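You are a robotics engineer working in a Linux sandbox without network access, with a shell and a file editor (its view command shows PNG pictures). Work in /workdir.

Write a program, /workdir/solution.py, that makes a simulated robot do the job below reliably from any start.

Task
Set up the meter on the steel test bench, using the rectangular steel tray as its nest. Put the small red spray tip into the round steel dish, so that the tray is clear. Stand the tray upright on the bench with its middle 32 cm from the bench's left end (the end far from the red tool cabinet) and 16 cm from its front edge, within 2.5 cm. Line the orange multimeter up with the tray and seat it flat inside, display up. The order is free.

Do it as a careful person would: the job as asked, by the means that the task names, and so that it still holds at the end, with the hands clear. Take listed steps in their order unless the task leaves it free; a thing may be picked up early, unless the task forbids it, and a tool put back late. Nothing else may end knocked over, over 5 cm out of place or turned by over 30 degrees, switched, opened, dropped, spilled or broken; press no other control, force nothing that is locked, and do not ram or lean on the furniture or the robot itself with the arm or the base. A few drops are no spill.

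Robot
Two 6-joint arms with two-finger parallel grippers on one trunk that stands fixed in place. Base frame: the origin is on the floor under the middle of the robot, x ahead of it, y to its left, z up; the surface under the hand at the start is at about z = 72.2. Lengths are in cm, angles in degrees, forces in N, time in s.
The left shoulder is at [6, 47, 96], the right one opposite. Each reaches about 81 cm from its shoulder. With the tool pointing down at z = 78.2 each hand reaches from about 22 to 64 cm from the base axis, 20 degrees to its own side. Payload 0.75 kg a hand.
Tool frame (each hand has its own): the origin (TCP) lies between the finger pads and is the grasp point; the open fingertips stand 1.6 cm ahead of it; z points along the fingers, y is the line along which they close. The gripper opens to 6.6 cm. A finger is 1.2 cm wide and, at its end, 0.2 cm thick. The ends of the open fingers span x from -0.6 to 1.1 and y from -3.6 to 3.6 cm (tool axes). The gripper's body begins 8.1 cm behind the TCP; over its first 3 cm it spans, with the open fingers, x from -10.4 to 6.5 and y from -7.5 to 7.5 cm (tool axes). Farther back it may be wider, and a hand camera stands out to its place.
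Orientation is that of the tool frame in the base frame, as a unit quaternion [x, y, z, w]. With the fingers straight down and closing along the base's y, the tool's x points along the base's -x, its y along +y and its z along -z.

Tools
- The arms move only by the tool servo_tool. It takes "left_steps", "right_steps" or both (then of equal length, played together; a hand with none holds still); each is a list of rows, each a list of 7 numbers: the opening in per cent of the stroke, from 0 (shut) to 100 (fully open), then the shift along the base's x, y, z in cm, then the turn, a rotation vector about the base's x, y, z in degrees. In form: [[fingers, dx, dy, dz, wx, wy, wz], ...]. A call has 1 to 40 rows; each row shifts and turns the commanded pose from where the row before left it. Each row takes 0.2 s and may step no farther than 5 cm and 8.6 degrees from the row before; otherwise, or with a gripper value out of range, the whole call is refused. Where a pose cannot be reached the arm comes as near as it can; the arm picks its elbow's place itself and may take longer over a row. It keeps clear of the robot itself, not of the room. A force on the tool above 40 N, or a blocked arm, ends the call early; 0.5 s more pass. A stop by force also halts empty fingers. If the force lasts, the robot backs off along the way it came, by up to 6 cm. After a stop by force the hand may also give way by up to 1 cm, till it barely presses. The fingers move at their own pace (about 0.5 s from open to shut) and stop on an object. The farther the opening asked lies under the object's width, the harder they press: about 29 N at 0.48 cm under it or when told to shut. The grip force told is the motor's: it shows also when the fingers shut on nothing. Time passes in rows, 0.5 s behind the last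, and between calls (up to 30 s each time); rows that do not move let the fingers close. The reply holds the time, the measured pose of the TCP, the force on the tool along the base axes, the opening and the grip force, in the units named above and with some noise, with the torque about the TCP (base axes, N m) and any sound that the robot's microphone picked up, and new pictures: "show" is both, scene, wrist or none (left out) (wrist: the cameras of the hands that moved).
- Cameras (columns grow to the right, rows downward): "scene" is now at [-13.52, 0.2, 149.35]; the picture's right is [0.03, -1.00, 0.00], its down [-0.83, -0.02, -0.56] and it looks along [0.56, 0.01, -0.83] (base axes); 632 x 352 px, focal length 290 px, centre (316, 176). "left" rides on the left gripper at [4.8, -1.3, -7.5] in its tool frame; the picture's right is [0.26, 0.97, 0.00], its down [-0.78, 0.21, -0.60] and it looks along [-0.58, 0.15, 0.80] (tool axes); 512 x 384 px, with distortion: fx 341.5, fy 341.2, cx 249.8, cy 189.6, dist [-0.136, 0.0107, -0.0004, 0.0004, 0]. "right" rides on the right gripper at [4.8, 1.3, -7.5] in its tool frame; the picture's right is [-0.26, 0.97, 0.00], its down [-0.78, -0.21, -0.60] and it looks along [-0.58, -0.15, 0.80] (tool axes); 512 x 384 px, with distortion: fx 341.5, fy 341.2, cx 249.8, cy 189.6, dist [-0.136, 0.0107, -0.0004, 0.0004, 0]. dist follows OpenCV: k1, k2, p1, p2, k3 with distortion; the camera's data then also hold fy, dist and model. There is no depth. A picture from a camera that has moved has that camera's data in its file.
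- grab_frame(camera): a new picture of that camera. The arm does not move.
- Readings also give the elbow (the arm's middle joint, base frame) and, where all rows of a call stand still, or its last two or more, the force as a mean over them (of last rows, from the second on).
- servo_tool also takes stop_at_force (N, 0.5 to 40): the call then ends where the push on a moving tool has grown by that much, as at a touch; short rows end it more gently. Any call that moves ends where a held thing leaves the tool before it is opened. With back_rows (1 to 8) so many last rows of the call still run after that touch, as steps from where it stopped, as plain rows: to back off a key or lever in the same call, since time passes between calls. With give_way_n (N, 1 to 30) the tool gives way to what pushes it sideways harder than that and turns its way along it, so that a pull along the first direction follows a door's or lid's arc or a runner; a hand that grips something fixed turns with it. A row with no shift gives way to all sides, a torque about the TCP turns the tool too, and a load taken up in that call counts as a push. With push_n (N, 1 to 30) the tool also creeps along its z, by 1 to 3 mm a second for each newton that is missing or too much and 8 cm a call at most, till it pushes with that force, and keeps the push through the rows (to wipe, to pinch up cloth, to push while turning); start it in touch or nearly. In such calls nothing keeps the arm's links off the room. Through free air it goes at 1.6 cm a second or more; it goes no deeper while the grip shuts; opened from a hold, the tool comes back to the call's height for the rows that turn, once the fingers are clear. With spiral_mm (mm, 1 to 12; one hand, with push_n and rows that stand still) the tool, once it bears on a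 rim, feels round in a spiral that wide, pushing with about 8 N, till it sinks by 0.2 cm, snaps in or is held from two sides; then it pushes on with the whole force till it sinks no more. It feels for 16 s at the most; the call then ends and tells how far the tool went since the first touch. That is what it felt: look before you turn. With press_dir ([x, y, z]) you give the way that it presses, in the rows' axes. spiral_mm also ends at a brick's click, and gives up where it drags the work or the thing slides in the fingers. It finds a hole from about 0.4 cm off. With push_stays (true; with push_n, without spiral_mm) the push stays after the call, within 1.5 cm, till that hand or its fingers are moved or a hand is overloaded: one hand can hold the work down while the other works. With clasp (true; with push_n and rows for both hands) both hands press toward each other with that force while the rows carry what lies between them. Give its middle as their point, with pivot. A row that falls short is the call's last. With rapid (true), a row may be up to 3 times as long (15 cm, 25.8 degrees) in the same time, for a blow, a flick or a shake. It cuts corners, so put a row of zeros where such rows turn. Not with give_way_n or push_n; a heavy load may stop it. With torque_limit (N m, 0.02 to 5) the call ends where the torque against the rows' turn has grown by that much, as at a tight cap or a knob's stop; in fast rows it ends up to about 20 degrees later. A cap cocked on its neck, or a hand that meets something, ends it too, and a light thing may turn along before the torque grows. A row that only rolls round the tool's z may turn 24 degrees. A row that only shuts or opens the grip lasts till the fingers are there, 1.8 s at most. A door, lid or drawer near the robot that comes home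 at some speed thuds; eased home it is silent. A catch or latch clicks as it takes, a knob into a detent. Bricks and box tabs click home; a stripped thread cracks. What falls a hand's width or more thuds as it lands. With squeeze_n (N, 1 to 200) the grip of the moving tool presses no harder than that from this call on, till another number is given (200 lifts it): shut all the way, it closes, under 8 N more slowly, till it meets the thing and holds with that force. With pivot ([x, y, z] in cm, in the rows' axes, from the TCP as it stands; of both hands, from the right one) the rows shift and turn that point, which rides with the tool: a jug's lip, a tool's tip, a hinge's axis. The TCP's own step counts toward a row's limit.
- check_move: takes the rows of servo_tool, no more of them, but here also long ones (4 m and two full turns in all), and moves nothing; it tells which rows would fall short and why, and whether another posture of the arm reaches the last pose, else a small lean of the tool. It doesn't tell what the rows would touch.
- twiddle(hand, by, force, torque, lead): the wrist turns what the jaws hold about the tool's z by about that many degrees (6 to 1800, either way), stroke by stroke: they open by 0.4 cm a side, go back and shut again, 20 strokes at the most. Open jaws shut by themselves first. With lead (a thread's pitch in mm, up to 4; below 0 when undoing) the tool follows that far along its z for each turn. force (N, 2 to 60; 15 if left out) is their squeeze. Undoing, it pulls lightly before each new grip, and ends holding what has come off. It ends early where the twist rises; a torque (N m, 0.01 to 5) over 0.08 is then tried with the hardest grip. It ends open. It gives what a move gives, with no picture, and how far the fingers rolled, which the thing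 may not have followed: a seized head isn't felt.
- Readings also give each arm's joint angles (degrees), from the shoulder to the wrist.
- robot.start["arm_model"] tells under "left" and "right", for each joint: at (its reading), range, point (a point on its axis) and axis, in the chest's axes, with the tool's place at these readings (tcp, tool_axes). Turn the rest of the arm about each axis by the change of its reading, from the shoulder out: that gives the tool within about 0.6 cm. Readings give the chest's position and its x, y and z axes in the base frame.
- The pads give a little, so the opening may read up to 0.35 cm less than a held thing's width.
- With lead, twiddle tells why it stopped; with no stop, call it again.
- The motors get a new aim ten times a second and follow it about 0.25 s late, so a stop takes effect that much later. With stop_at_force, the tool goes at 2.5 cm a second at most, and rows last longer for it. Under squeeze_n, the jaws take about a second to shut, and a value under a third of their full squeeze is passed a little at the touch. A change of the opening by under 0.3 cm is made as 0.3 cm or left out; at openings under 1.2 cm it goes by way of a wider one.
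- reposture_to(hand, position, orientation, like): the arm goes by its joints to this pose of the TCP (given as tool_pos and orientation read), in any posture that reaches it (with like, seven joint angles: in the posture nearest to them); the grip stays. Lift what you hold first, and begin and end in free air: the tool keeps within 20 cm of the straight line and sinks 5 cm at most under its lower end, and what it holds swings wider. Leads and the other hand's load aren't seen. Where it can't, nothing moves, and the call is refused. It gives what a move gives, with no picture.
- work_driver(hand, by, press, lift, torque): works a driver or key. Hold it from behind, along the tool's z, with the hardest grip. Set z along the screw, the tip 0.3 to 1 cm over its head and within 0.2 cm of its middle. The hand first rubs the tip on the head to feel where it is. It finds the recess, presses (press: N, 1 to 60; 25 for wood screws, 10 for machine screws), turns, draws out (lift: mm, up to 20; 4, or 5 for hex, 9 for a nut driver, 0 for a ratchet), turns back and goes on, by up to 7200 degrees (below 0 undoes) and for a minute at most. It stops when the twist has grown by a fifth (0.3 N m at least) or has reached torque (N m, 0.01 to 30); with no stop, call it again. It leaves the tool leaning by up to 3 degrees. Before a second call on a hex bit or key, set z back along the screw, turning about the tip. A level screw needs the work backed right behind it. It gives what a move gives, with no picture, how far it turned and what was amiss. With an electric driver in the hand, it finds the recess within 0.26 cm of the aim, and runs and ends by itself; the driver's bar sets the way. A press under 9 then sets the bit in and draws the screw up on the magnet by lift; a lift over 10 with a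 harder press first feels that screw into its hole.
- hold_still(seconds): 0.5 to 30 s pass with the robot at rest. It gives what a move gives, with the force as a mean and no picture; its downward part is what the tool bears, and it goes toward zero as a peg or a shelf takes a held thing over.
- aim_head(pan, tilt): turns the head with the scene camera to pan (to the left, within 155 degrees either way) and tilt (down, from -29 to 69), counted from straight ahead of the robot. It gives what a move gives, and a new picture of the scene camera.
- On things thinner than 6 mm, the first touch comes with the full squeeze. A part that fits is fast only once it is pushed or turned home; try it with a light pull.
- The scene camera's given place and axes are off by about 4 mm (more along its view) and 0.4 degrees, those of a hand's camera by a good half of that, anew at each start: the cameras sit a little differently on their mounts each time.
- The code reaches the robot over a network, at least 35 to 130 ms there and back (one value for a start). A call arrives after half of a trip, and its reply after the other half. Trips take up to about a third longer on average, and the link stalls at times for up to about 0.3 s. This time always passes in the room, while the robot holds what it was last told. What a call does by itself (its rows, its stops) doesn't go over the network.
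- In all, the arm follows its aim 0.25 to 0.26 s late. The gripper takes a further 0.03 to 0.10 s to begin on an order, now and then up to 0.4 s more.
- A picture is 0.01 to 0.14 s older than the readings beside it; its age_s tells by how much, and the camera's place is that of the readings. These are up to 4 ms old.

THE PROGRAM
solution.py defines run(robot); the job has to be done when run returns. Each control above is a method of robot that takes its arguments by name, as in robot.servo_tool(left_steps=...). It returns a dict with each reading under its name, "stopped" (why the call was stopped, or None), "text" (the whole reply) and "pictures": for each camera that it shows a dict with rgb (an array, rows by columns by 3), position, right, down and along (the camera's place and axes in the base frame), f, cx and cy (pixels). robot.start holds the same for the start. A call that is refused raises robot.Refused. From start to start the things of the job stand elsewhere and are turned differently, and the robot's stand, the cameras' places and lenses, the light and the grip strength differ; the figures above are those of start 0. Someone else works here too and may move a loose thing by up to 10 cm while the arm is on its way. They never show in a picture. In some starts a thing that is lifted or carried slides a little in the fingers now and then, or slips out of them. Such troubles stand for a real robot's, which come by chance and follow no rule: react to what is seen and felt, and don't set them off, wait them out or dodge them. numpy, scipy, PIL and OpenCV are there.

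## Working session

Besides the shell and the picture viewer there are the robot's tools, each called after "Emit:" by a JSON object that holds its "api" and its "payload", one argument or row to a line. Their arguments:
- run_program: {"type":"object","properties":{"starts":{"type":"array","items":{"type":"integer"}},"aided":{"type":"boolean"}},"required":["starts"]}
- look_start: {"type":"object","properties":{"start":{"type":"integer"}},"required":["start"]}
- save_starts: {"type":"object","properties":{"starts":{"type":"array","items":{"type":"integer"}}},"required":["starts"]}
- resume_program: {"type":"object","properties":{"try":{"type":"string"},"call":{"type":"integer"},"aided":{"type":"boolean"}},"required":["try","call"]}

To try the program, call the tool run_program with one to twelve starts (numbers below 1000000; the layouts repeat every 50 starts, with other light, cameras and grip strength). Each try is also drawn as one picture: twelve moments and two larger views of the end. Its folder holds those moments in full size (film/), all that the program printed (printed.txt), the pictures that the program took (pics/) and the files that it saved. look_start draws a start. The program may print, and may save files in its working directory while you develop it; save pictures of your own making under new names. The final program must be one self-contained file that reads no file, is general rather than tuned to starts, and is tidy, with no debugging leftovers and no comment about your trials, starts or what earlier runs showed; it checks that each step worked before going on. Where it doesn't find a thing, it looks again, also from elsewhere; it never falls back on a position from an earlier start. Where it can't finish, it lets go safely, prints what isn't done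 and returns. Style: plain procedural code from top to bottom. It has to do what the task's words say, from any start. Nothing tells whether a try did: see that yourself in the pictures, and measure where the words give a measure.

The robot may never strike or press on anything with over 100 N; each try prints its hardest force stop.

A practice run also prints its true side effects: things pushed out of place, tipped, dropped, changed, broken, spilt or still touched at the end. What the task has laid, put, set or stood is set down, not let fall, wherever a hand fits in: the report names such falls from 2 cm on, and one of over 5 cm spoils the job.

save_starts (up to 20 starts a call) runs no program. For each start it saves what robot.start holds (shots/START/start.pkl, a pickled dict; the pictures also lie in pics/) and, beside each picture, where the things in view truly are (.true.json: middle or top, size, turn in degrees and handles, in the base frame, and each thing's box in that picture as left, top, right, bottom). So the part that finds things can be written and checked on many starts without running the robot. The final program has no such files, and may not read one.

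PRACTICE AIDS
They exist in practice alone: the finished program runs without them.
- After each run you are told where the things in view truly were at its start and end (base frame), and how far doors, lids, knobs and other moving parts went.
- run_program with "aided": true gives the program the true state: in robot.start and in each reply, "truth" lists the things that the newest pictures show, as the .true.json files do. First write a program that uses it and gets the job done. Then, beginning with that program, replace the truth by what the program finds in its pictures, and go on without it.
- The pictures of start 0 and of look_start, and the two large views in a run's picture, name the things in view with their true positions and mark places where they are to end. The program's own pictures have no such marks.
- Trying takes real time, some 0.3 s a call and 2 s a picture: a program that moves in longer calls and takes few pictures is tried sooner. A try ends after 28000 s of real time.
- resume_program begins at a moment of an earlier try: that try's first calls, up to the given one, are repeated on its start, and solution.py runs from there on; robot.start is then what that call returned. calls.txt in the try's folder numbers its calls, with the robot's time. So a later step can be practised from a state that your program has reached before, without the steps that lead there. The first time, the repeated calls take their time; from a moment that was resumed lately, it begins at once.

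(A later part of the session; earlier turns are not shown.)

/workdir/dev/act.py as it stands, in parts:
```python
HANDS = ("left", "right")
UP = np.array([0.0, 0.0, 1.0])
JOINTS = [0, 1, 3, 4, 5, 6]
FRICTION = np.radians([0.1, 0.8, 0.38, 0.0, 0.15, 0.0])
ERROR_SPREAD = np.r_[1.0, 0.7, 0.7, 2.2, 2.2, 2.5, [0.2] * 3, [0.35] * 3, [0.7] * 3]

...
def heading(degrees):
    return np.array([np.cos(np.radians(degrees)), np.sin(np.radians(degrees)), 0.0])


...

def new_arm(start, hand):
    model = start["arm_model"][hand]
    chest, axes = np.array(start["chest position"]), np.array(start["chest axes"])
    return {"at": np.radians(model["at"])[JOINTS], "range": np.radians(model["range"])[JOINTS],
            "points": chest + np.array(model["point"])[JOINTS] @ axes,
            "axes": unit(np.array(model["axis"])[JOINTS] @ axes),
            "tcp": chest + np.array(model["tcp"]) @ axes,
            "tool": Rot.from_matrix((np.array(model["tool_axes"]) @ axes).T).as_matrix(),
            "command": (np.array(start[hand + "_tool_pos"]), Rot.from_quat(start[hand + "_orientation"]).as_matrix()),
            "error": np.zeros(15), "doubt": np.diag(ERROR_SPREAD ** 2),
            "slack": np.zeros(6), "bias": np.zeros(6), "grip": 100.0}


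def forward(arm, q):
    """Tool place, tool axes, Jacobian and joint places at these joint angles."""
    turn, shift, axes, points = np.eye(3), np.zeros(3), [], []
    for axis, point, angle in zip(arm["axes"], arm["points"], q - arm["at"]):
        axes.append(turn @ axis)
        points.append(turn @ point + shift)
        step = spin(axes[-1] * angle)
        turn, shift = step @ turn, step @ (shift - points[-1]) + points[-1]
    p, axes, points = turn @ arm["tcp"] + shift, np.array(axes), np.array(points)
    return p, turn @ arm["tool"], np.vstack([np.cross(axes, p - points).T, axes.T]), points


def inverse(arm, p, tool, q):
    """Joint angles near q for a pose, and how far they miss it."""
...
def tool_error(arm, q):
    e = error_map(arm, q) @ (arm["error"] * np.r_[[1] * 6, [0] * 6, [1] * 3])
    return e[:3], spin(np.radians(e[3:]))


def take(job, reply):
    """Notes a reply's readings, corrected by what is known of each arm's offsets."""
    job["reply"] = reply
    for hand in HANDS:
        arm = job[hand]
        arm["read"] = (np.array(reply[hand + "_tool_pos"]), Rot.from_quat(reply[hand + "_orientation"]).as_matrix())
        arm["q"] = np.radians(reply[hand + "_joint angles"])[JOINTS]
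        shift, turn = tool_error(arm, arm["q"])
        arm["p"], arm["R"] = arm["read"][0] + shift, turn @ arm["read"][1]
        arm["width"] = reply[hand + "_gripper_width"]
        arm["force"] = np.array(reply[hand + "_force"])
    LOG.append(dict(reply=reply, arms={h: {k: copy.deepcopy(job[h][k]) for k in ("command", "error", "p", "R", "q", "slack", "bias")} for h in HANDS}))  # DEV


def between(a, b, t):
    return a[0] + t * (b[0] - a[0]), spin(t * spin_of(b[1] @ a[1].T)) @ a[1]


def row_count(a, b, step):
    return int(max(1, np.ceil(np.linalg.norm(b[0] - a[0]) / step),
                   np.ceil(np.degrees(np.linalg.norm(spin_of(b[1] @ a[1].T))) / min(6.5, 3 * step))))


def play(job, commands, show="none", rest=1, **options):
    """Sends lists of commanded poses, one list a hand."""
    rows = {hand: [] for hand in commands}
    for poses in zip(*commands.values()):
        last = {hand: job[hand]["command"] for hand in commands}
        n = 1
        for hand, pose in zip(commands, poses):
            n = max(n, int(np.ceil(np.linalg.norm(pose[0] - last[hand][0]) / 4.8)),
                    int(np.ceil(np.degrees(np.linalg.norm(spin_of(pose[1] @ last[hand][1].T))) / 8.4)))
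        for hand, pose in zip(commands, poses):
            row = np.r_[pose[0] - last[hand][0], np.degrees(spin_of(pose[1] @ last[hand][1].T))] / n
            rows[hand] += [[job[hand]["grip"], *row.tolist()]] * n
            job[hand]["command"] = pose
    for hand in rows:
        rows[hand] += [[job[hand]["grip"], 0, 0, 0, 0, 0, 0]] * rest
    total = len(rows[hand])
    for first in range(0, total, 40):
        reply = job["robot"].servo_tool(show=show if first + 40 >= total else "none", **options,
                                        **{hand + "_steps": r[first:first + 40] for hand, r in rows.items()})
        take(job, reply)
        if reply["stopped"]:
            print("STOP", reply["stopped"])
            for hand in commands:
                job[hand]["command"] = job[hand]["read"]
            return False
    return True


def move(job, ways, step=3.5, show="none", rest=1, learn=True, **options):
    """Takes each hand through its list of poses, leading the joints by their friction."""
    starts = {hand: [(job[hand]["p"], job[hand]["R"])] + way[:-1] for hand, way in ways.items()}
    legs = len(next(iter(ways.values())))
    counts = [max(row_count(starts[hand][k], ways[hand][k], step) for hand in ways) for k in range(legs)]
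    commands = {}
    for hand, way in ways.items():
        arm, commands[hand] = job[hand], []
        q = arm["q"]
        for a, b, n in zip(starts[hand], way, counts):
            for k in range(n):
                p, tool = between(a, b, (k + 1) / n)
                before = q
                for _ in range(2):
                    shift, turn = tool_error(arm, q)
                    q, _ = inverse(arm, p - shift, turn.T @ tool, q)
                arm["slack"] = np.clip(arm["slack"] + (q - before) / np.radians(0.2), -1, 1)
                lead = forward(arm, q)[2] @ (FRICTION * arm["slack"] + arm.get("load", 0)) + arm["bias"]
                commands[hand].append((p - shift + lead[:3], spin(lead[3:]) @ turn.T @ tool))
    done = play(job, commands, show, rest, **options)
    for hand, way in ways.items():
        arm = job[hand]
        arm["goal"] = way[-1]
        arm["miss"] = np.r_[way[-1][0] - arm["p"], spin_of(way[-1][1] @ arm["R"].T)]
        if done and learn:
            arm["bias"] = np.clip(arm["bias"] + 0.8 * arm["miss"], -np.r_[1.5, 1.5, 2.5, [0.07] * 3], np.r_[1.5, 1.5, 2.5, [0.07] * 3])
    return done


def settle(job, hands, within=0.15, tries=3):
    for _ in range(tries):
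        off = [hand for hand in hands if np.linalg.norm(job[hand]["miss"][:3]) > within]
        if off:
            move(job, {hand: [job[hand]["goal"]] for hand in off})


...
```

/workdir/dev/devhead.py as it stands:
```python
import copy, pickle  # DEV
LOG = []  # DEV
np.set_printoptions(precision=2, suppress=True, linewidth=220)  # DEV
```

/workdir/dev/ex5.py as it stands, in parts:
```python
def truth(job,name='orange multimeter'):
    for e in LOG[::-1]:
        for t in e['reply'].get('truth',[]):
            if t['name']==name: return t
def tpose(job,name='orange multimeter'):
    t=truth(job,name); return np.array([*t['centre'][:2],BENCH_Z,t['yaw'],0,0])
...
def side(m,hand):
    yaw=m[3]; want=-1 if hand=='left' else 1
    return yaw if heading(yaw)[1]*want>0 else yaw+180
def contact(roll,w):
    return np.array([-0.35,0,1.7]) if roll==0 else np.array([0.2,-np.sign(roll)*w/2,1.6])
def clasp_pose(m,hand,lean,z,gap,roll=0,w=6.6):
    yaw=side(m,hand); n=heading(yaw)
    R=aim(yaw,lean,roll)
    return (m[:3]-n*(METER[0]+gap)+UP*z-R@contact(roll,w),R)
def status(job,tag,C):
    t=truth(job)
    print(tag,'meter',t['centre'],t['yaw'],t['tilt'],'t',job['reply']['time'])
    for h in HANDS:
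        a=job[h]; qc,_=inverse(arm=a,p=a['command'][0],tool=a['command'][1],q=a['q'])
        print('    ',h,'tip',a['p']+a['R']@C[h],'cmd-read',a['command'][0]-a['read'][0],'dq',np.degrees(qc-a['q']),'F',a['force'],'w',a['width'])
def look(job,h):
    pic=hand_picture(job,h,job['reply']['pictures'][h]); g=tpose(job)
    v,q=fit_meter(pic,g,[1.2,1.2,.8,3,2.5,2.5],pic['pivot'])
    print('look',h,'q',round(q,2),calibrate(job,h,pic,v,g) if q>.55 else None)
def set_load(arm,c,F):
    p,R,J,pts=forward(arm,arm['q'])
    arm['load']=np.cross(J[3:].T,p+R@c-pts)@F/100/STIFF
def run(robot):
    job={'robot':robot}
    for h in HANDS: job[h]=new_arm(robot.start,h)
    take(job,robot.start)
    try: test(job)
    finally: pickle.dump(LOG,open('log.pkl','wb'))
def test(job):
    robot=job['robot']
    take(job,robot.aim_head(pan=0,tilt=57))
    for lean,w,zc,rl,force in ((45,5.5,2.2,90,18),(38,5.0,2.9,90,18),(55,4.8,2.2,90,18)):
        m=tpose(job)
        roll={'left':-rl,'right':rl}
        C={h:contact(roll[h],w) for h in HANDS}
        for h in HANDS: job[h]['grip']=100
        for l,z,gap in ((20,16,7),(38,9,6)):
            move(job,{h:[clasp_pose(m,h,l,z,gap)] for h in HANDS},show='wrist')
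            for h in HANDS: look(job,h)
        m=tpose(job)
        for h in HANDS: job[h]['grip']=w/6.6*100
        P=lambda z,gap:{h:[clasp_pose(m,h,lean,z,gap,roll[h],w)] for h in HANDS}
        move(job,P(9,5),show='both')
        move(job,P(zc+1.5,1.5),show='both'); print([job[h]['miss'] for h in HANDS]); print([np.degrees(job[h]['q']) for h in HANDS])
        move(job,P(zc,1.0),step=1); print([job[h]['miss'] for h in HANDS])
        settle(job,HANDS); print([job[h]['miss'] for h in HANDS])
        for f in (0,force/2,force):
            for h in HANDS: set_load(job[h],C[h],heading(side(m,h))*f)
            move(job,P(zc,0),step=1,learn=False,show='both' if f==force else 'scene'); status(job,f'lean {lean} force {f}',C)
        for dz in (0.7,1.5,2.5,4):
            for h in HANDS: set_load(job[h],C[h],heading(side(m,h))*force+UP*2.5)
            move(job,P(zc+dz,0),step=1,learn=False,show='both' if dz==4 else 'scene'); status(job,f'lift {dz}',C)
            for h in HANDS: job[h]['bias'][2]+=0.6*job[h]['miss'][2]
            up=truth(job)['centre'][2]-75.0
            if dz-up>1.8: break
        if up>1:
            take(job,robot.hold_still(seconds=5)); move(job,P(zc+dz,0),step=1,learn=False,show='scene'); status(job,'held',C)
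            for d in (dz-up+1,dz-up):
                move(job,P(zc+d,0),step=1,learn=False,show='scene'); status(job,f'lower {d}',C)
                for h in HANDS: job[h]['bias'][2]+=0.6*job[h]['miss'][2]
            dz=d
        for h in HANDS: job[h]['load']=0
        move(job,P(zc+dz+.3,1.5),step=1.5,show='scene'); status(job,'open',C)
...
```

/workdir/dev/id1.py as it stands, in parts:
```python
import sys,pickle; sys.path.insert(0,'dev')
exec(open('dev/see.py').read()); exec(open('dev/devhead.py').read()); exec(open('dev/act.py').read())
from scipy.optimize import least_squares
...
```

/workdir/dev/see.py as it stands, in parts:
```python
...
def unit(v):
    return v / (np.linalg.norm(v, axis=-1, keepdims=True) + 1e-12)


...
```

```bash
cd /workdir; cp dev/act.py dev/act_old.py; python3 - <<'E'
s=open('dev/act.py').read()
s=s.replace("FRICTION = np.radians([0.1, 0.8, 0.38, 0.0, 0.15, 0.0])\n",
"""SAG = np.array([0.0, 0.027, 0.009, 0.035, 0.023, 0.0])        # degrees for each cm of lever
FRICTION = np.array([0.14, 0.43, 0.26, 0.03, 0.15, 0.13])      # degrees, without load
STIFFNESS = np.array([230.0, 240.0, 510.0, 90.0, 200.0, 50.0])  # N cm for each degree
""")
a=s.index('def new_arm'); b=s.index('def forward')
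s=s[:a]+'''def new_arm(start, hand):
    model = start["arm_model"][hand]
    chest, axes = np.array(start["chest position"]), np.array(start["chest axes"])
    return {"at": np.radians(model["at"])[JOINTS], "range": np.radians(model["range"])[JOINTS],
            "points": chest + np.array(model["point"])[JOINTS] @ axes,
            "axes": unit(np.array(model["axis"])[JOINTS] @ axes),
            "tcp": chest + np.array(model["tcp"]) @ axes,
            "tool": Rot.from_matrix((np.array(model["tool_axes"]) @ axes).T).as_matrix(),
            "error": np.zeros(15), "doubt": np.diag(ERROR_SPREAD ** 2),
            "slack": np.zeros(6), "bias": np.zeros(6), "push": np.zeros(3), "grip": 100.0}


'''+s[b:]
a=s.index('def take(job'); b=s.index('def between')
s=s[:a]+'''def lead(arm, q):
    """The pose to command so that the soft joints come to rest at q."""
    p, tool, jac, points = forward(arm, q)
    sag = SAG * jac[2]
    load = np.cross(jac[3:].T, p + tool @ arm.get("touch", np.zeros(3)) - points) @ arm["push"] / STIFFNESS
    friction = FRICTION + 0.45 * np.abs(sag + 0.5 * load)
    return forward(arm, q + np.radians(sag + load + arm["slack"] * friction + arm["bias"]))[:2]


def take(job, reply):
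    """Notes a reply's readings, corrected by what is known of each arm's offsets."""
    job["reply"] = reply
    for hand in HANDS:
        arm = job[hand]
        arm["read"] = (np.array(reply[hand + "_tool_pos"]), Rot.from_quat(reply[hand + "_orientation"]).as_matrix())
        arm["q"], _ = inverse(arm, *arm["read"], np.radians(reply[hand + "_joint angles"])[JOINTS])
        shift, turn = tool_error(arm, arm["q"])
        arm["p"], arm["R"] = arm["read"][0] + shift, turn @ arm["read"][1]
        arm["width"] = reply[hand + "_gripper_width"]
        arm["force"] = np.array(reply[hand + "_force"])
        if "command" not in arm:
            relax(arm)
    LOG.append(dict(reply=reply, arms={h: {k: copy.deepcopy(job[h].get(k)) for k in ("command", "error", "p", "R", "q", "slack", "bias", "push", "touch")} for h in HANDS}))  # DEV


def relax(arm):
    """The arm's command is now the one that holds it where it is."""
    arm["slack"], arm["bias"], arm["push"] = np.zeros(6), np.zeros(6), np.zeros(3)
    arm["command"] = lead(arm, arm["q"])


def joints_for(arm, p, tool, q):
    for _ in range(2):
        shift, turn = tool_error(arm, q)
        q, miss = inverse(arm, p - shift, turn.T @ tool, q)
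    return q, miss


'''+s[b:]
s=s.replace('''                job[hand]["command"] = job[hand]["read"]
''','''                relax(job[hand])
''')
a=s.index('def move(job'); b=s.index('def settle')
s=s[:a]+'''def move(job, ways, step=3.5, show="none", rest=1, learn=0.6, **options):
    """Takes each hand through its list of poses."""
    starts = {hand: [(job[hand]["p"], job[hand]["R"])] + way[:-1] for hand, way in ways.items()}
    legs = len(next(iter(ways.values())))
    counts = [max(row_count(starts[hand][k], ways[hand][k], step) for hand in ways) for k in range(legs)]
    commands, aims = {}, {}
    for hand, way in ways.items():
        arm, commands[hand] = job[hand], []
        q = arm["q"]
        for a, b, n in zip(starts[hand], way, counts):
            for k in range(n):
                before = q
                q, _ = joints_for(arm, *between(a, b, (k + 1) / n), q)
                arm["slack"] = np.clip(arm["slack"] + np.degrees(q - before) / 0.1, -1, 1)
                commands[hand].append(lead(arm, q))
        aims[hand] = q
    done = play(job, commands, show, rest, **options)
    for hand, way in ways.items():
        arm = job[hand]
        arm["goal"] = way[-1]
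        arm["miss"] = way[-1][0] - arm["p"]
        arm["qmiss"] = np.degrees(aims[hand] - arm["q"])  # DEV
        if done:
            arm["bias"] = np.clip(arm["bias"] + learn * np.degrees(aims[hand] - arm["q"]) * [0, 1, 1, 0, 1, 0], -1.5, 1.5)
    return done


'''+s[b:]
open('dev/act.py','w').write(s)
s=open('dev/ex5.py').read()
s=s[:s.index('def set_load')]+'''def run(robot):
    job={'robot':robot}
    for h in HANDS: job[h]=new_arm(robot.start,h)
    take(job,robot.start)
    try: test(job)
    finally: pickle.dump(LOG,open('log.pkl','wb'))
def tips(job): return {h:job[h]['p']+job[h]['R']@job[h]['touch'] for h in HANDS}
def squeeze(job):
    A=[];b=[]
    for h,s in zip(HANDS,(1,-1)):
        a=job[h]; qc,_=inverse(a,*a['command'],a['q']); p,R,J,pts=forward(a,a['q'])
        A.append(s*np.cross(J[3:,0],p+R@a['touch']-pts[0])[:2]); b.append(np.degrees(qc-a['q'])[0]*STIFFNESS[0])
    return np.linalg.solve(A,b)
def status(job,tag):
    t=truth(job); c=tips(job); mid=(c['left']+c['right'])/2
    print(tag,'meter',t['centre'],t['yaw'],t['tilt'],'mid-meter',mid-t['centre'],'sep',np.linalg.norm(c['left']-c['right']).round(2),'sq',squeeze(job),'t',job['reply']['time'])
    for h in HANDS:
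        a=job[h]
        print('    ',h[0],'miss',a['miss'],'qmiss',a['qmiss'],'slack',a['slack'][:3],'bias',a['bias'][1:3],'F',a['force'],'w',a['width'])
def test(job):
    robot=job['robot']
    take(job,robot.aim_head(pan=0,tilt=57))
    for lean,w,zc,rl,force in ((38,6.6,2.2,0,13),(52,6.6,2.2,90,11),(45,0.0,2.2,0,13)):
        roll={'left':-rl,'right':rl}
        for h in HANDS: job[h]['grip']=100; job[h]['touch']=contact(roll[h],w)
        for attempt in range(2):
            m=tpose(job)
            for l,z,gap in ((20,16,7),(38,9,6)):
                move(job,{h:[clasp_pose(m,h,l,z,gap)] for h in HANDS},show='wrist'); print([job[h]['miss'] for h in HANDS])
                for h in HANDS: look(job,h)
            m=tpose(job)
            P=lambda z,gap:{h:[clasp_pose(m,h,lean,z,gap,roll[h],w)] for h in HANDS}
            move(job,P(9,5),show='both'); print([job[h]['miss'] for h in HANDS])
            for h in HANDS: look(job,h)
            for h in HANDS: job[h]['grip']=w/6.6*100
            move(job,P(zc+1.5,1.8),show='both'); print([job[h]['miss'] for h in HANDS])
            move(job,P(zc,0.8),step=1,show='scene'); print([job[h]['miss'] for h in HANDS])
            if np.linalg.norm(tpose(job)[:2]-m[:2])<0.5: break
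        n={h:heading(side(m,h)) for h in HANDS}; R={h:P(0,0)[h][0][1] for h in HANDS}
        for h in HANDS: job[h]['push']=n[h]*force*0.5
        move(job,P(zc,0),step=0.4,learn=0,show='scene'); status(job,f'== lean {lean} roll {rl} w {w} touch')
        c=tips(job); base=(c['left']+c['right'])/2
        def carry(shift,tag,up,learn=0.5):
            c=tips(job); d=np.linalg.norm(c['left']-c['right'])
            for h in HANDS: job[h]['push']=n[h]*force+UP*up
            ok=move(job,{h:[(base+shift-n[h]*d/2-R[h]@job[h]['touch'],R[h])] for h in HANDS},step=0.7,learn=learn,show='scene'); status(job,tag)
            c=tips(job)
            return ok and abs((c['left'][2]+c['right'][2])/2-truth(job)['centre'][2]-(zc-2.8))<1.2
        ok=carry(np.zeros(3),'squeeze',0,0)
        for sh in ([0,0,.7],[0,0,1.5],[0,0,3],[0,0,5],[1.5,2,5.2],[3,5,5.4],[3,5,5],[1.5,2,4.5],[0,0,4],[0,0,2],[0,0,.7],[0,0,0]):
            if not ok: break
            ok=carry(np.array(sh),f'to {sh}',2.2)
        for h in HANDS: job[h]['push']=np.zeros(3); job[h]['bias']*=0
        move(job,{h:[(job[h]['p']-n[h]*1.5+UP*.3,R[h]),(job[h]['p']-n[h]*4+UP*6,R[h])] for h in HANDS},step=1.5,show='scene'); status(job,'open')
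'''
a=s.index('def status(job,tag,C)'); b=s.index('def look')
s=s[:a]+s[b:]
open('dev/ex8.py','w').write(s)
E
cat dev/see.py dev/devhead.py dev/act.py dev/ex8.py > solution.py
```

```text
(no output)
```

Emit:
{"api": "run_program", "payload": {
  "starts": [25],
  "aided": true
}}

```text
start 25: the program ran to its end; ended at 83 s after 51 calls; force stops 1, the hardest at 40 N; side effects: none; picture: runs/012_start25/film.png
truly, at the start (base frame, cm): red spray tip middle [37.0, 26.1, 74.0], turned -90.0 degrees; parts dish top [58.3, 9.9, 73.6], turned 7.0 degrees; steel drip tray middle [37.0, 26.1, 73.9], turned -90.0 degrees; the steel test bench top [42.0, 15.0, 72.2], turned -90.0 degrees; orange multimeter middle [30.4, -5.3, 75.0], turned 84.0 degrees; drip tray top [37.0, 26.1, 72.6], turned -90.0 degrees; steel parts dish middle [58.3, 9.9, 74.3], turned 7.0 degrees; black spray gun middle [50.3, -19.5, 73.8], turned -80.0 degrees; black filter housing middle [67.0, -14.2, 76.6], turned -90.0 degrees; brass hose union middle [41.0, -35.2, 73.7], turned -110.0 degrees; brass hose nipple middle [27.0, -36.2, 73.9], turned -50.0 degrees
truly, at the end (base frame, cm): red spray tip middle [37.0, 26.1, 74.0], turned -90.0 degrees; parts dish top [58.3, 9.9, 73.6], turned 7.0 degrees; steel drip tray middle [37.0, 26.1, 73.9], turned -90.0 degrees; orange multimeter middle [30.7, -5.5, 75.0], turned 85.0 degrees; drip tray top [37.0, 26.1, 72.6], turned -90.0 degrees; brass hose nipple middle [27.0, -36.2, 73.9], turned -50.0 degrees; black spray gun middle [50.3, -19.5, 73.8], turned -80.0 degrees; steel parts dish middle [58.3, 9.9, 74.3], turned 7.0 degrees; black filter housing middle [67.0, -14.2, 76.6], turned -90.0 degrees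; motor shaft middle [32.8, -59.4, 83.5], turned to 0.0 degrees (shut 0.0, open 360.0)
truly, parts that move: motor shaft turns from 0 (shut) to 360 (open) degrees: 0 at the start, 0 to 0 on the way, 0 at the end
 [  1.  -18.5   3.9] w 0.0
to [1.5, 2, 4.5] meter [32.3, -3.5, 79.2] 79.0 1 mid-meter [-0.04  0.02  0.18] sep 9.67 sq [ -3.95 -14.57] t 74.4
     l miss [-0.47  0.16 -0.46] qmiss [ 0.14  0.35  0.29 -0.42  0.41  0.12] slack [ 1.  1. -1.] bias [ 0.25 -0.15] F [-5.  31.2  5.8] w 0.0
     r miss [0.06 0.06 0.15] qmiss [ 0.19 -0.31 -0.2  -0.87 -0.61  0.56] slack [-1. -1.  1.] bias [-0.05 -0.15] F [  6.6  -6.6 -15.3] w 0.0
to [0, 0, 4] meter [30.8, -5.5, 78.6] 82.0 5 mid-meter [-0.05  0.08  0.18] sep 9.67 sq [ -3.85 -15.07] t 76.3
     l miss [-0.28  0.05 -0.05] qmiss [ 0.19 -0.12  0.12 -0.93  0.11  0.55] slack [ 1.  1. -1.] bias [ 0.19 -0.09] F [-7.4 34.7  5.8] w 0.0
     r miss [-0.11  0.05 -0.04] qmiss [ 0.26 -0.09 -0.22 -1.19 -0.58  0.55] slack [-1. -1.  1.] bias [-0.09 -0.26] F [  7.2  -7.4 -14. ] w 0.0
to [0, 0, 2] meter [30.8, -5.3, 76.5] 85.0 8 mid-meter [0.   0.03 0.19] sep 9.66 sq [ -1.62 -18.84] t 77.7
     l miss [-0.01 -0.11  0.3 ] qmiss [ 0.14 -0.39  0.07 -0.02 -0.15 -0.1 ] slack [ 1.  1. -1.] bias [-0.   -0.06] F [-5.7 34.8  6.6] w 0.0
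     r miss [-0.48 -0.08 -0.23] qmiss [ 0.27  0.06  0.22 -1.22 -0.12  0.76] slack [ 1.  1. -1.] bias [-0.06 -0.15] F [ -8.8 -30.5   9.9] w 0.0
to [0, 0, 0.7] meter [30.8, -5.3, 75.4] 84.0 5 mid-meter [ 0.01 -0.    0.1 ] sep 9.62 sq [ -1.62 -18.47] t 79.2
     l miss [-0.11 -0.06  0.01] qmiss [0.11 0.   0.03 0.16 0.07 0.06] slack [ 1.  1. -1.] bias [-0.   -0.04] F [-5.7 34.9  8.6] w 0.0
     r miss [-0.41 -0.07 -0.16] qmiss [ 0.23 -0.01  0.18 -1.1  -0.17  0.63] slack [ 1.  1. -1.] bias [-0.07 -0.06] F [ -7.4 -28.    9.5] w 0.0
STOP stopped in row 3 (left hand): the force on the tool passed its limit at 40 N (the readings are from after the stop); the commanded pose is now the measured one
to [0, 0, 0] meter [30.7, -5.5, 75.0] 85.0 0 mid-meter [ 0.17 -0.02 -0.04] sep 9.64 sq [-0. -0.] t 80.6
     l miss [-0.31  0.14 -0.45] qmiss [0.12 0.42 0.23 0.23 0.13 0.3 ] slack [0. 0. 0.] bias [0. 0.] F [-0.7  8.5  3.7] w 0.02
     r miss [-0.31  0.16 -0.02] qmiss [ 0.39 -0.02 -0.06 -0.66 -0.12  0.5 ] slack [0. 0. 0.] bias [0. 0.] F [-0.9  0.3  2.2] w 0.0
open meter [30.7, -5.5, 75.0] 85.0 0 mid-meter [0.03 0.04 5.69] sep 17.93 sq [-0.22  1.53] t 82.9
     l miss [ 0.15 -0.21  0.36] qmiss [ 0.   -0.18 -0.47 -0.44  0.22  0.08] slack [-1. -1.  1.] bias [-0.11 -0.28] F [  8.4  -9.9 -10.6] w 0.0
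     r miss [0.1  0.09 0.17] qmiss [-0.05 -0.18 -0.33 -1.   -0.04  0.93] slack [-1. -1.  1.] bias [-0.11 -0.2 ] F [  7.8   6.8 -10.5] w 0.0
```

```bash
cd /workdir; cat runs/012_start25/printed.txt | grep -v '^look'
```

```text
[array([ 0.01, -0.1 ,  0.17]), array([-0.05,  0.05,  0.2 ])]
[array([-0.07,  0.18,  0.05]), array([ 0.14, -0.11, -0.01])]
[array([0.12, 0.07, 0.02]), array([ 0.11, -0.16,  0.  ])]
[array([ 0.18,  0.01, -0.08]), array([-0.12, -0.31, -0.03])]
[array([ 0.04,  0.05, -0.03]), array([-0.15, -0.25, -0.14])]
== lean 38 roll 0 w 6.6 touch meter [30.4, -5.3, 75.0] 84.0 0 mid-meter [-0.1  -0.02 -0.49] sep 9.29 sq [-0.48 -6.56] t 12.2
     l miss [ 0.27  0.26 -0.05] qmiss [-0.37 -0.05  0.12 -0.31 -0.06 -0.06] slack [ 1.  1. -1.] bias [-0.03 -0.1 ] F [-7.1 19.   7.7] w 6.6
     r miss [-0.07 -0.21 -0.16] qmiss [-0.22  0.09 -0.01 -1.7  -0.02  1.71] slack [ 1.  1. -1.] bias [-0.36  0.05] F [ -7.2 -16.7   7.4] w 6.6
squeeze meter [30.4, -5.3, 75.0] 84.0 0 mid-meter [-0.03 -0.03 -0.6 ] sep 9.3 sq [ -1.78 -15.86] t 13.2
     l miss [ 0.07 -0.    0.15] qmiss [-0.04 -0.21  0.12  0.24 -0.1  -0.23] slack [ 0.85  0.49 -1.  ] bias [-0.03 -0.1 ] F [-0.6 26.9  1.6] w 6.6
     r miss [-0.2   0.02  0.07] qmiss [-0.14 -0.04  0.13 -0.68  0.76  0.92] slack [ 1.    0.85 -1.  ] bias [-0.36  0.05] F [ -2.4 -25.7   6.4] w 6.6
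to [0, 0, 0.7] meter [30.4, -5.4, 75.0] 84.0 0 mid-meter [-0.04  0.03  0.38] sep 9.3 sq [ -2.1  -13.03] t 14.5
     l miss [-0.01  0.05 -0.17] qmiss [-0.05  0.24 -0.15 -0.32  0.16  0.65] slack [ 0.41 -1.    1.  ] bias [ 0.09 -0.18] F [ 12.4   5.3 -14. ] w 6.6
     r miss [-0.09  0.06 -0.16] qmiss [ 0.09  0.28 -0.32 -1.27 -0.02  1.34] slack [-0.48 -1.    1.  ] bias [-0.23 -0.11] F [  5.3  -8.9 -14.3] w 6.6
to [0, 0, 1.5] meter [30.4, -5.4, 75.0] 83.0 0 mid-meter [-0.05  0.05  1.15] sep 9.3 sq [ -0.92 -13.85] t 15.5
     l miss [ 0.13  0.01 -0.12] qmiss [ 0.05  0.11 -0.03 -0.06 -0.53  0.07] slack [-0.09 -1.    1.  ] bias [ 0.15 -0.19] F [  8.8   7.3 -13.4] w 6.6
     r miss [-0.23  0.05 -0.16] qmiss [ 0.01  0.31 -0.12 -0.92  0.53  1.06] slack [ 0.44 -1.   -0.31] bias [-0.07 -0.16] F [  0.  -19.9 -11.7] w 6.6
open meter [30.4, -5.3, 75.0] 83.0 0 mid-meter [-0.1  -0.12  6.98] sep 17.29 sq [-0.05  3.65] t 17.8
     l miss [-0.    0.09  0.11] qmiss [-0.26 -0.11  0.07  0.32  0.52 -0.49] slack [-1. -1.  1.] bias [-0.07  0.04] F [  8.5 -10.7  -7.8] w 6.6
     r miss [0.12 0.06 0.22] qmiss [-0.24 -0.14 -0.47 -1.64  0.55  1.3 ] slack [-1. -1.  1.] bias [-0.08 -0.28] F [ 7.1  6.1 -9.1] w 6.6
[array([0.05, 0.06, 0.12]), array([-0.04, -0.12, -0.04])]
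[array([-0.  ,  0.13, -0.03]), array([ 0.04, -0.32, -0.05])]
[array([ 0.07, -0.01, -0.11]), array([ 0.03, -0.28, -0.14])]
[array([ 0.09, -0.09,  0.03]), array([-0.1 , -0.14, -0.21])]
[array([ 0.11, -0.06,  0.01]), array([ 0.06, -0.12, -0.23])]
== lean 52 roll 90 w 6.6 touch meter [30.6, -5.4, 75.0] 83.0 0 mid-meter [-0.23  0.06 -0.31] sep 9.74 sq [-0.68 -8.02] t 28.8
     l miss [ 0.12  0.05 -0.28] qmiss [-0.02  0.33 -0.02  0.59 -0.32 -1.1 ] slack [ 1.  1. -1.] bias [-0.12  0.16] F [-12.1  25.9  12.1] w 6.6
     r miss [-0.1   0.02 -0.29] qmiss [ 0.03  0.58 -0.08  0.28  0.41 -0.72] slack [ 1.  1. -1.] bias [-0.12  0.1 ] F [-11.2 -20.9  13.8] w 6.6
squeeze meter [30.6, -5.4, 75.0] 83.0 0 mid-meter [-0.23  0.07 -0.31] sep 9.73 sq [ -1.5  -15.09] t 29.8
     l miss [ 0.07 -0.01  0.  ] qmiss [ 0.02 -0.02  0.03  0.27 -0.2  -0.84] slack [ 1.    0.27 -0.89] bias [-0.12  0.16] F [-1.4 23.9  2.5] w 6.6
     r miss [-0.13  0.    0.01] qmiss [ 0.07 -0.03  0.13 -0.04  0.14 -0.13] slack [ 1.    1.   -0.13] bias [-0.12  0.1 ] F [ -3.8 -22.3   7.2] w 6.6
to [0, 0, 0.7] meter [30.6, -5.5, 75.7] 83.0 0 mid-meter [-0.27  0.11 -0.29] sep 9.74 sq [ -1.64 -13.36] t 31.3
     l miss [ 0.14  0.04 -0.01] qmiss [-0.15  0.06 -0.09 -0.06  0.04 -0.08] slack [ 1. -1.  1.] bias [-0.1   0.12] F [ 13.7   3.7 -15.7] w 6.6
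     r miss [-0.04  0.05 -0.04] qmiss [-0.14  0.27 -0.1  -0.31  0.57  0.4 ] slack [ 1. -1.  1.] bias [0.02 0.05] F [  7.6  -7.3 -17.2] w 6.6
to [0, 0, 1.5] meter [30.6, -5.4, 76.5] 83.0 1 mid-meter [-0.29  0.11 -0.28] sep 9.72 sq [-0.95 -8.64] t 32.5
     l miss [ 0.13 -0.02  0.03] qmiss [-0.08  0.06  0.1   1.04 -0.   -1.1 ] slack [-0.55 -1.    1.  ] bias [-0.07  0.17] F [  7.9   6.1 -14.7] w 6.6
     r miss [-0.02 -0.05 -0.09] qmiss [-0.02  0.15  0.11  0.36  0.16 -0.07] slack [-0.44 -1.    1.  ] bias [0.09 0.11] F [  3.2  -6.1 -14.4] w 6.6
to [0, 0, 3] meter [30.8, -5.4, 78.0] 82.0 0 mid-meter [-0.29  0.11 -0.27] sep 9.74 sq [-0.44 -9.68] t 34.0
     l miss [-0.11 -0.04 -0.02] qmiss [ 0.16 -0.02  0.24  0.76 -0.11 -0.71] slack [-1. -1.  1.] bias [-0.08  0.28] F [  9.6   0.8 -14.4] w 6.6
     r miss [-0.16 -0.01 -0.07] qmiss [ 0.23 -0.08  0.11 -0.09 -0.32  0.6 ] slack [-0.58 -1.    1.  ] bias [0.05 0.17] F [  7.3  -3.9 -15.2] w 6.6
to [0, 0, 5] meter [30.5, -5.5, 80.0] 82.0 0 mid-meter [-0.23  0.13 -0.31] sep 9.74 sq [ -1.24 -12.12] t 35.4
     l miss [ 0.13  0.03 -0.02] qmiss [-0.13  0.06 -0.02  0.2   0.   -0.16] slack [ 0.5 -1.   1. ] bias [-0.05  0.27] F [ 13.7   0.3 -13.1] w 6.6
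     r miss [0.08 0.03 0.01] qmiss [-0.21  0.15 -0.27 -0.75  0.25  0.53] slack [ 1. -1.  1.] bias [0.12 0.03] F [  8.1  -6.6 -14.6] w 6.6
to [1.5, 2, 5.2] meter [32.2, -3.3, 80.3] 82.0 1 mid-meter [-0.26  0.09 -0.31] sep 9.75 sq [ -0.36 -11.08] t 37.1
     l miss [-0.08 -0.12 -0.04] qmiss [ 0.32 -0.05  0.22  0.82 -0.6  -0.4 ] slack [-1. -1.  1.] bias [-0.07  0.38] F [ 12.    0.6 -12.4] w 6.6
     r miss [-0.06 -0.11 -0.16] qmiss [-0.18  0.17  0.01 -0.72  0.24  0.27] slack [ 1.  1. -1.] bias [0.21 0.04] F [ -9.5 -24.7   3. ] w 6.6
to [3, 5, 5.4] meter [33.7, -0.3, 80.4] 82.0 1 mid-meter [-0.29  0.1  -0.29] sep 9.79 sq [  0.79 -10.8 ] t 39.0
     l miss [-0.02 -0.12  0.05] qmiss [ 0.1   0.03  0.22  1.28 -0.06 -1.16] slack [-1. -1.  1.] bias [-0.06  0.5 ] F [ 12.7   1.  -12.6] w 6.6
     r miss [-0.06 -0.08 -0.08] qmiss [ 0.   -0.05 -0.05 -1.14 -0.24  1.15] slack [ 1.  1. -1.] bias [0.19 0.01] F [ -9.1 -25.2   4.4] w 6.6
to [3, 5, 5] meter [33.7, -0.3, 80.0] 82.0 1 mid-meter [-0.29  0.1  -0.29] sep 9.78 sq [ -0.43 -11.54] t 40.0
     l miss [-0.03 -0.11  0.12] qmiss [ 0.05 -0.   -0.12  0.14  0.22 -0.23] slack [-0.27  1.    1.  ] bias [-0.06  0.43] F [ 5.  13.1  4.5] w 6.6
     r miss [-0.05 -0.13 -0.15] qmiss [-0.07  0.07  0.23  0.17  0.08 -0.15] slack [ 0.84  1.   -1.  ] bias [0.22 0.12] F [ -8.3 -23.5   6.1] w 6.6
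to [1.5, 2, 4.5] meter [32.1, -3.4, 79.5] 83.0 1 mid-meter [-0.28  0.04 -0.33] sep 9.74 sq [ -2.38 -11.14] t 42.2
     l miss [0.11 0.06 0.07] qmiss [-0.27  0.04  0.02  0.37  0.43 -1.21] slack [ 1.  1. -1.] bias [-0.04  0.44] F [-8.3 27.1  4.4] w 6.6
     r miss [-0.06  0.04 -0.04] qmiss [ 0.22 -0.06 -0.05 -0.16 -0.44  0.22] slack [-1. -1.  1.] bias [0.19 0.1 ] F [  8.5  -2.9 -10.8] w 6.6
to [0, 0, 4] meter [30.6, -5.5, 78.9] 83.0 1 mid-meter [-0.27  0.12 -0.24] sep 9.73 sq [ -2.21 -12.23] t 43.8
     l miss [0.12 0.05 0.09] qmiss [-0.16 -0.1   0.05  0.15  0.07 -0.56] slack [ 1.  1. -1.] bias [-0.09  0.47] F [-4.3 24.2  4. ] w 6.6
     r miss [-0.08  0.08 -0.03] qmiss [ 0.35 -0.11 -0.08 -0.04 -0.63  0.14] slack [-1. -1.  1.] bias [0.14 0.06] F [  7.5  -3.  -13.1] w 6.6
to [0, 0, 2] meter [30.7, -5.3, 76.9] 83.0 1 mid-meter [-0.23  0.02 -0.25] sep 9.71 sq [  0.66 -11.88] t 45.3
     l miss [-0.03 -0.04  0.06] qmiss [-0.04  0.04 -0.02  0.25  0.31 -0.51] slack [-0.54  1.   -1.  ] bias [-0.08  0.46] F [-9.6 26.3  6.4] w 6.6
     r miss [-0.2  -0.06  0.03] qmiss [ 0.08 -0.16  0.39  0.26  0.24 -0.47] slack [ 1.  1. -1.] bias [0.06 0.26] F [ -8.3 -23.5   7.9] w 6.6
to [0, 0, 0.7] meter [30.6, -5.4, 75.8] 82.0 1 mid-meter [-0.25  0.13 -0.35] sep 9.7 sq [ -0.15 -11.24] t 46.5
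     l miss [ 0.02 -0.07 -0.15] qmiss [ 0.22  0.12 -0.04  0.38 -0.57 -0.44] slack [-0.9  1.  -1. ] bias [-0.01  0.44] F [-8.2 25.6  6.7] w 6.6
     r miss [-0.04 -0.06  0.03] qmiss [-0.12 -0.05  0.15 -0.16  0.26 -0.55] slack [ 1.  1. -1.] bias [0.03 0.33] F [ -7.4 -23.6   7.4] w 6.6
to [0, 0, 0] meter [30.7, -5.4, 75.0] 82.0 0 mid-meter [-0.29  0.11 -0.27] sep 9.71 sq [ -2.41 -12.56] t 47.8
     l miss [ 0.02 -0.04 -0.01] qmiss [-0.07  0.16 -0.18 -0.04  0.28  0.09] slack [ 1.  1. -1.] bias [0.07 0.35] F [-7.4 28.4  9.8] w 6.6
     r miss [-0.11 -0.02 -0.07] qmiss [ 0.08  0.03  0.07 -0.11 -0.05 -0.08] slack [-0.21  1.   -1.  ] bias [0.05 0.37] F [ -8.1 -20.8   8.5] w 6.6
open meter [30.6, -5.4, 75.0] 83.0 0 mid-meter [-0.14  0.09  5.63] sep 17.6 sq [-0.41  1.99] t 50.0
     l miss [-0.06  0.06  0.05] qmiss [-0.01 -0.16  0.14 -0.19  0.04  0.25] slack [-1. -1.  1.] bias [-0.1   0.08] F [  7.9 -11.6  -8.1] w 6.6
     r miss [-0.   -0.04  0.14] qmiss [-0.12 -0.3  -0.13 -1.19 -0.11  1.34] slack [-1. -1.  1.] bias [-0.18 -0.08] F [  7.1   6.1 -10.8] w 6.6
[array([-0.04, -0.03,  0.03]), array([-0.1 , -0.17, -0.  ])]
[array([-0.04,  0.03, -0.06]), array([ 0.05, -0.2 ,  0.08])]
[array([ 0.03, -0.06,  0.04]), array([-0.03, -0.18, -0.17])]
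[array([ 0.04, -0.09,  0.02]), array([-0.03, -0.2 , -0.15])]
[array([0.02, 0.03, 0.01]), array([-0.09, -0.13, -0.08])]
== lean 45 roll 0 w 0.0 touch meter [30.7, -5.4, 75.0] 83.0 0 mid-meter [-0.16  0.03 -0.28] sep 9.65 sq [-0.47 -8.76] t 61.0
     l miss [ 0.25  0.02 -0.28] qmiss [-0.15  0.48 -0.38  0.07 -0.22  0.43] slack [ 1.  1. -1.] bias [-0.03  0.02] F [-12.   28.7  13.9] w 0.0
     r miss [-0.13 -0.07 -0.34] qmiss [ 0.04  0.4  -0.24 -0.96 -0.36  1.06] slack [ 1.  1. -1.] bias [-0.35 -0.16] F [-12.4 -25.1  14.5] w 0.0
squeeze meter [30.8, -5.5, 75.0] 82.0 0 mid-meter [-0.22  0.1  -0.26] sep 9.63 sq [ -1.39 -15.45] t 62.0
     l miss [0.07 0.03 0.02] qmiss [-0.06 -0.04  0.05  0.13 -0.08  0.26] slack [ 0.56  0.77 -1.  ] bias [-0.03  0.02] F [-1.6 24.3  5.8] w 0.0
     r miss [-0.15  0.03 -0.05] qmiss [-0.08  0.16 -0.09 -0.94  0.35  0.9 ] slack [ 1. -1. -1.] bias [-0.35 -0.16] F [ -3.6 -22.5 -12.4] w 0.0
to [0, 0, 0.7] meter [30.8, -5.3, 75.5] 83.0 6 mid-meter [-0.11  0.02 -0.08] sep 9.63 sq [ -1.95 -13.17] t 63.2
     l miss [-0.03 -0.09  0.25] qmiss [ 0.05 -0.28  0.13  0.42  0.1   0.09] slack [ 0.11 -1.    1.  ] bias [-0.17  0.08] F [ 13.9   4.8 -14.9] w 0.0
     r miss [-0.24 -0.08 -0.26] qmiss [-0.15  0.41 -0.06 -1.31  0.39  1.05] slack [ 0.35 -1.    0.94] bias [-0.15 -0.18] F [  6.1 -12.  -16. ] w 0.0
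to [0, 0, 1.5] meter [30.8, -5.3, 76.3] 85.0 6 mid-meter [-0.1  -0.    0.09] sep 9.63 sq [ -3.14 -13.56] t 64.5
     l miss [ 0.11 -0.08 -0.03] qmiss [ 0.08  0.09  0.01  0.89 -0.38 -0.54] slack [ 0.57 -1.    1.  ] bias [-0.13  0.09] F [ 11.2   6.8 -15.7] w 0.0
     r miss [-0.41 -0.04 -0.3 ] qmiss [ 0.23  0.28  0.04 -1.08 -0.08  1.28] slack [-1. -1.  1.] bias [-0.   -0.16] F [  6.   -8.3 -15.7] w 0.0
to [0, 0, 3] meter [30.5, -5.5, 77.6] 83.0 3 mid-meter [-0.05  0.09  0.12] sep 9.66 sq [ -2.02 -16.16] t 66.0
     l miss [ 0.17  0.02 -0.13] qmiss [-0.09  0.21 -0.16  0.05 -0.18  0.04] slack [ 1. -1.  1.] bias [-0.02  0.01] F [ 11.9   8.6 -13.2] w 0.0
     r miss [0.02 0.06 0.12] qmiss [-0.12 -0.1  -0.18 -0.92  0.16  0.79] slack [ 1. -1.  1.] bias [-0.05 -0.26] F [  5.  -12.  -15.4] w 0.0
to [0, 0, 5] meter [30.7, -5.4, 79.6] 83.0 3 mid-meter [-0.1   0.06  0.12] sep 9.65 sq [ -2.15 -11.78] t 67.6
     l miss [ 0.01 -0.04 -0.05] qmiss [ 0.03  0.12 -0.16 -0.18 -0.    0.57] slack [-0.07 -1.    1.  ] bias [ 0.04 -0.07] F [ 10.4   7.  -13.2] w 0.0
     r miss [-0.11 -0.03  0.05] qmiss [-0.07 -0.12 -0.01 -1.09  0.15  1.2 ] slack [-0.35 -1.    1.  ] bias [-0.11 -0.26] F [  5.5  -9.1 -16.6] w 0.0
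to [1.5, 2, 5.2] meter [32.4, -3.2, 79.8] 82.0 7 mid-meter [-0.02  0.05  0.22] sep 9.68 sq [ -0.53 -13.77] t 69.3
     l miss [-0.33 -0.23  0.09] qmiss [ 0.48 -0.11 -0.13 -0.56  0.02  0.97] slack [-1. -1.  1.] bias [-0.02 -0.13] F [ 12.6   5.2 -14.1] w 0.0
     r miss [-0.3  -0.21 -0.28] qmiss [-0.11  0.16  0.21 -1.41  0.3   1.34] slack [ 1.  1. -1.] bias [-0.03 -0.16] F [-10.4 -29.6   5. ] w 0.0
to [3, 5, 5.4] meter [33.8, -0.2, 80.2] 81.0 6 mid-meter [-0.02  0.02  0.13] sep 9.69 sq [  0.07 -13.57] t 71.1
     l miss [-0.33 -0.17 -0.06] qmiss [ 0.38  0.06  0.14  0.35  0.04 -0.24] slack [-1. -1.  1.] bias [ 0.01 -0.07] F [ 13.1   5.1 -13.9] w 0.0
     r miss [-0.13 -0.19 -0.36] qmiss [-0.03  0.26  0.16 -0.46 -0.08  0.45] slack [ 1.  1. -1.] bias [ 0.1  -0.08] F [-11.5 -29.6   4.9] w 0.0
to [3, 5, 5] meter [33.8, -0.3, 79.6] 83.0 5 mid-meter [-0.07  0.06  0.19] sep 9.68 sq [ -3.44 -16.56] t 72.4
     l miss [-0.09 -0.14 -0.03] qmiss [ 0.24  0.13 -0.45 -1.12  0.06  1.12] slack [1. 1. 1.] bias [ 0.08 -0.29] F [ 8.1 20.9  5. ] w 0.0
     r miss [-0.25 -0.12 -0.1 ] qmiss [-0.16  0.02  0.06 -1.8   0.59  1.21] slack [0.65 1.   0.36] bias [ 0.11 -0.05] F [  1.  -18.5   3.9] w 0.0
to [1.5, 2, 4.5] meter [32.3, -3.5, 79.2] 79.0 1 mid-meter [-0.04  0.02  0.18] sep 9.67 sq [ -3.95 -14.57] t 74.4
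     l miss [-0.47  0.16 -0.46] qmiss [ 0.14  0.35  0.29 -0.42  0.41  0.12] slack [ 1.  1. -1.] bias [ 0.25 -0.15] F [-5.  31.2  5.8] w 0.0
     r miss [0.06 0.06 0.15] qmiss [ 0.19 -0.31 -0.2  -0.87 -0.61  0.56] slack [-1. -1.  1.] bias [-0.05 -0.15] F [  6.6  -6.6 -15.3] w 0.0
to [0, 0, 4] meter [30.8, -5.5, 78.6] 82.0 5 mid-meter [-0.05  0.08  0.18] sep 9.67 sq [ -3.85 -15.07] t 76.3
     l miss [-0.28  0.05 -0.05] qmiss [ 0.19 -0.12  0.12 -0.93  0.11  0.55] slack [ 1.  1. -1.] bias [ 0.19 -0.09] F [-7.4 34.7  5.8] w 0.0
     r miss [-0.11  0.05 -0.04] qmiss [ 0.26 -0.09 -0.22 -1.19 -0.58  0.55] slack [-1. -1.  1.] bias [-0.09 -0.26] F [  7.2  -7.4 -14. ] w 0.0
to [0, 0, 2] meter [30.8, -5.3, 76.5] 85.0 8 mid-meter [0.   0.03 0.19] sep 9.66 sq [ -1.62 -18.84] t 77.7
     l miss [-0.01 -0.11  0.3 ] qmiss [ 0.14 -0.39  0.07 -0.02 -0.15 -0.1 ] slack [ 1.  1. -1.] bias [-0.   -0.06] F [-5.7 34.8  6.6] w 0.0
     r miss [-0.48 -0.08 -0.23] qmiss [ 0.27  0.06  0.22 -1.22 -0.12  0.76] slack [ 1.  1. -1.] bias [-0.06 -0.15] F [ -8.8 -30.5   9.9] w 0.0
to [0, 0, 0.7] meter [30.8, -5.3, 75.4] 84.0 5 mid-meter [ 0.01 -0.    0.1 ] sep 9.62 sq [ -1.62 -18.47] t 79.2
     l miss [-0.11 -0.06  0.01] qmiss [0.11 0.   0.03 0.16 0.07 0.06] slack [ 1.  1. -1.] bias [-0.   -0.04] F [-5.7 34.9  8.6] w 0.0
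     r miss [-0.41 -0.07 -0.16] qmiss [ 0.23 -0.01  0.18 -1.1  -0.17  0.63] slack [ 1.  1. -1.] bias [-0.07 -0.06] F [ -7.4 -28.    9.5] w 0.0
STOP stopped in row 3 (left hand): the force on the tool passed its limit at 40 N (the readings are from after the stop); the commanded pose is now the measured one
to [0, 0, 0] meter [30.7, -5.5, 75.0] 85.0 0 mid-meter [ 0.17 -0.02 -0.04] sep 9.64 sq [-0. -0.] t 80.6
     l miss [-0.31  0.14 -0.45] qmiss [0.12 0.42 0.23 0.23 0.13 0.3 ] slack [0. 0. 0.] bias [0. 0.] F [-0.7  8.5  3.7] w 0.02
     r miss [-0.31  0.16 -0.02] qmiss [ 0.39 -0.02 -0.06 -0.66 -0.12  0.5 ] slack [0. 0. 0.] bias [0. 0.] F [-0.9  0.3  2.2] w 0.0
open meter [30.7, -5.5, 75.0] 85.0 0 mid-meter [0.03 0.04 5.69] sep 17.93 sq [-0.22  1.53] t 82.9
     l miss [ 0.15 -0.21  0.36] qmiss [ 0.   -0.18 -0.47 -0.44  0.22  0.08] slack [-1. -1.  1.] bias [-0.11 -0.28] F [  8.4  -9.9 -10.6] w 0.0
     r miss [0.1  0.09 0.17] qmiss [-0.05 -0.18 -0.33 -1.   -0.04  0.93] slack [-1. -1.  1.] bias [-0.11 -0.2 ] F [  7.8   6.8 -10.5] w 0.0
```

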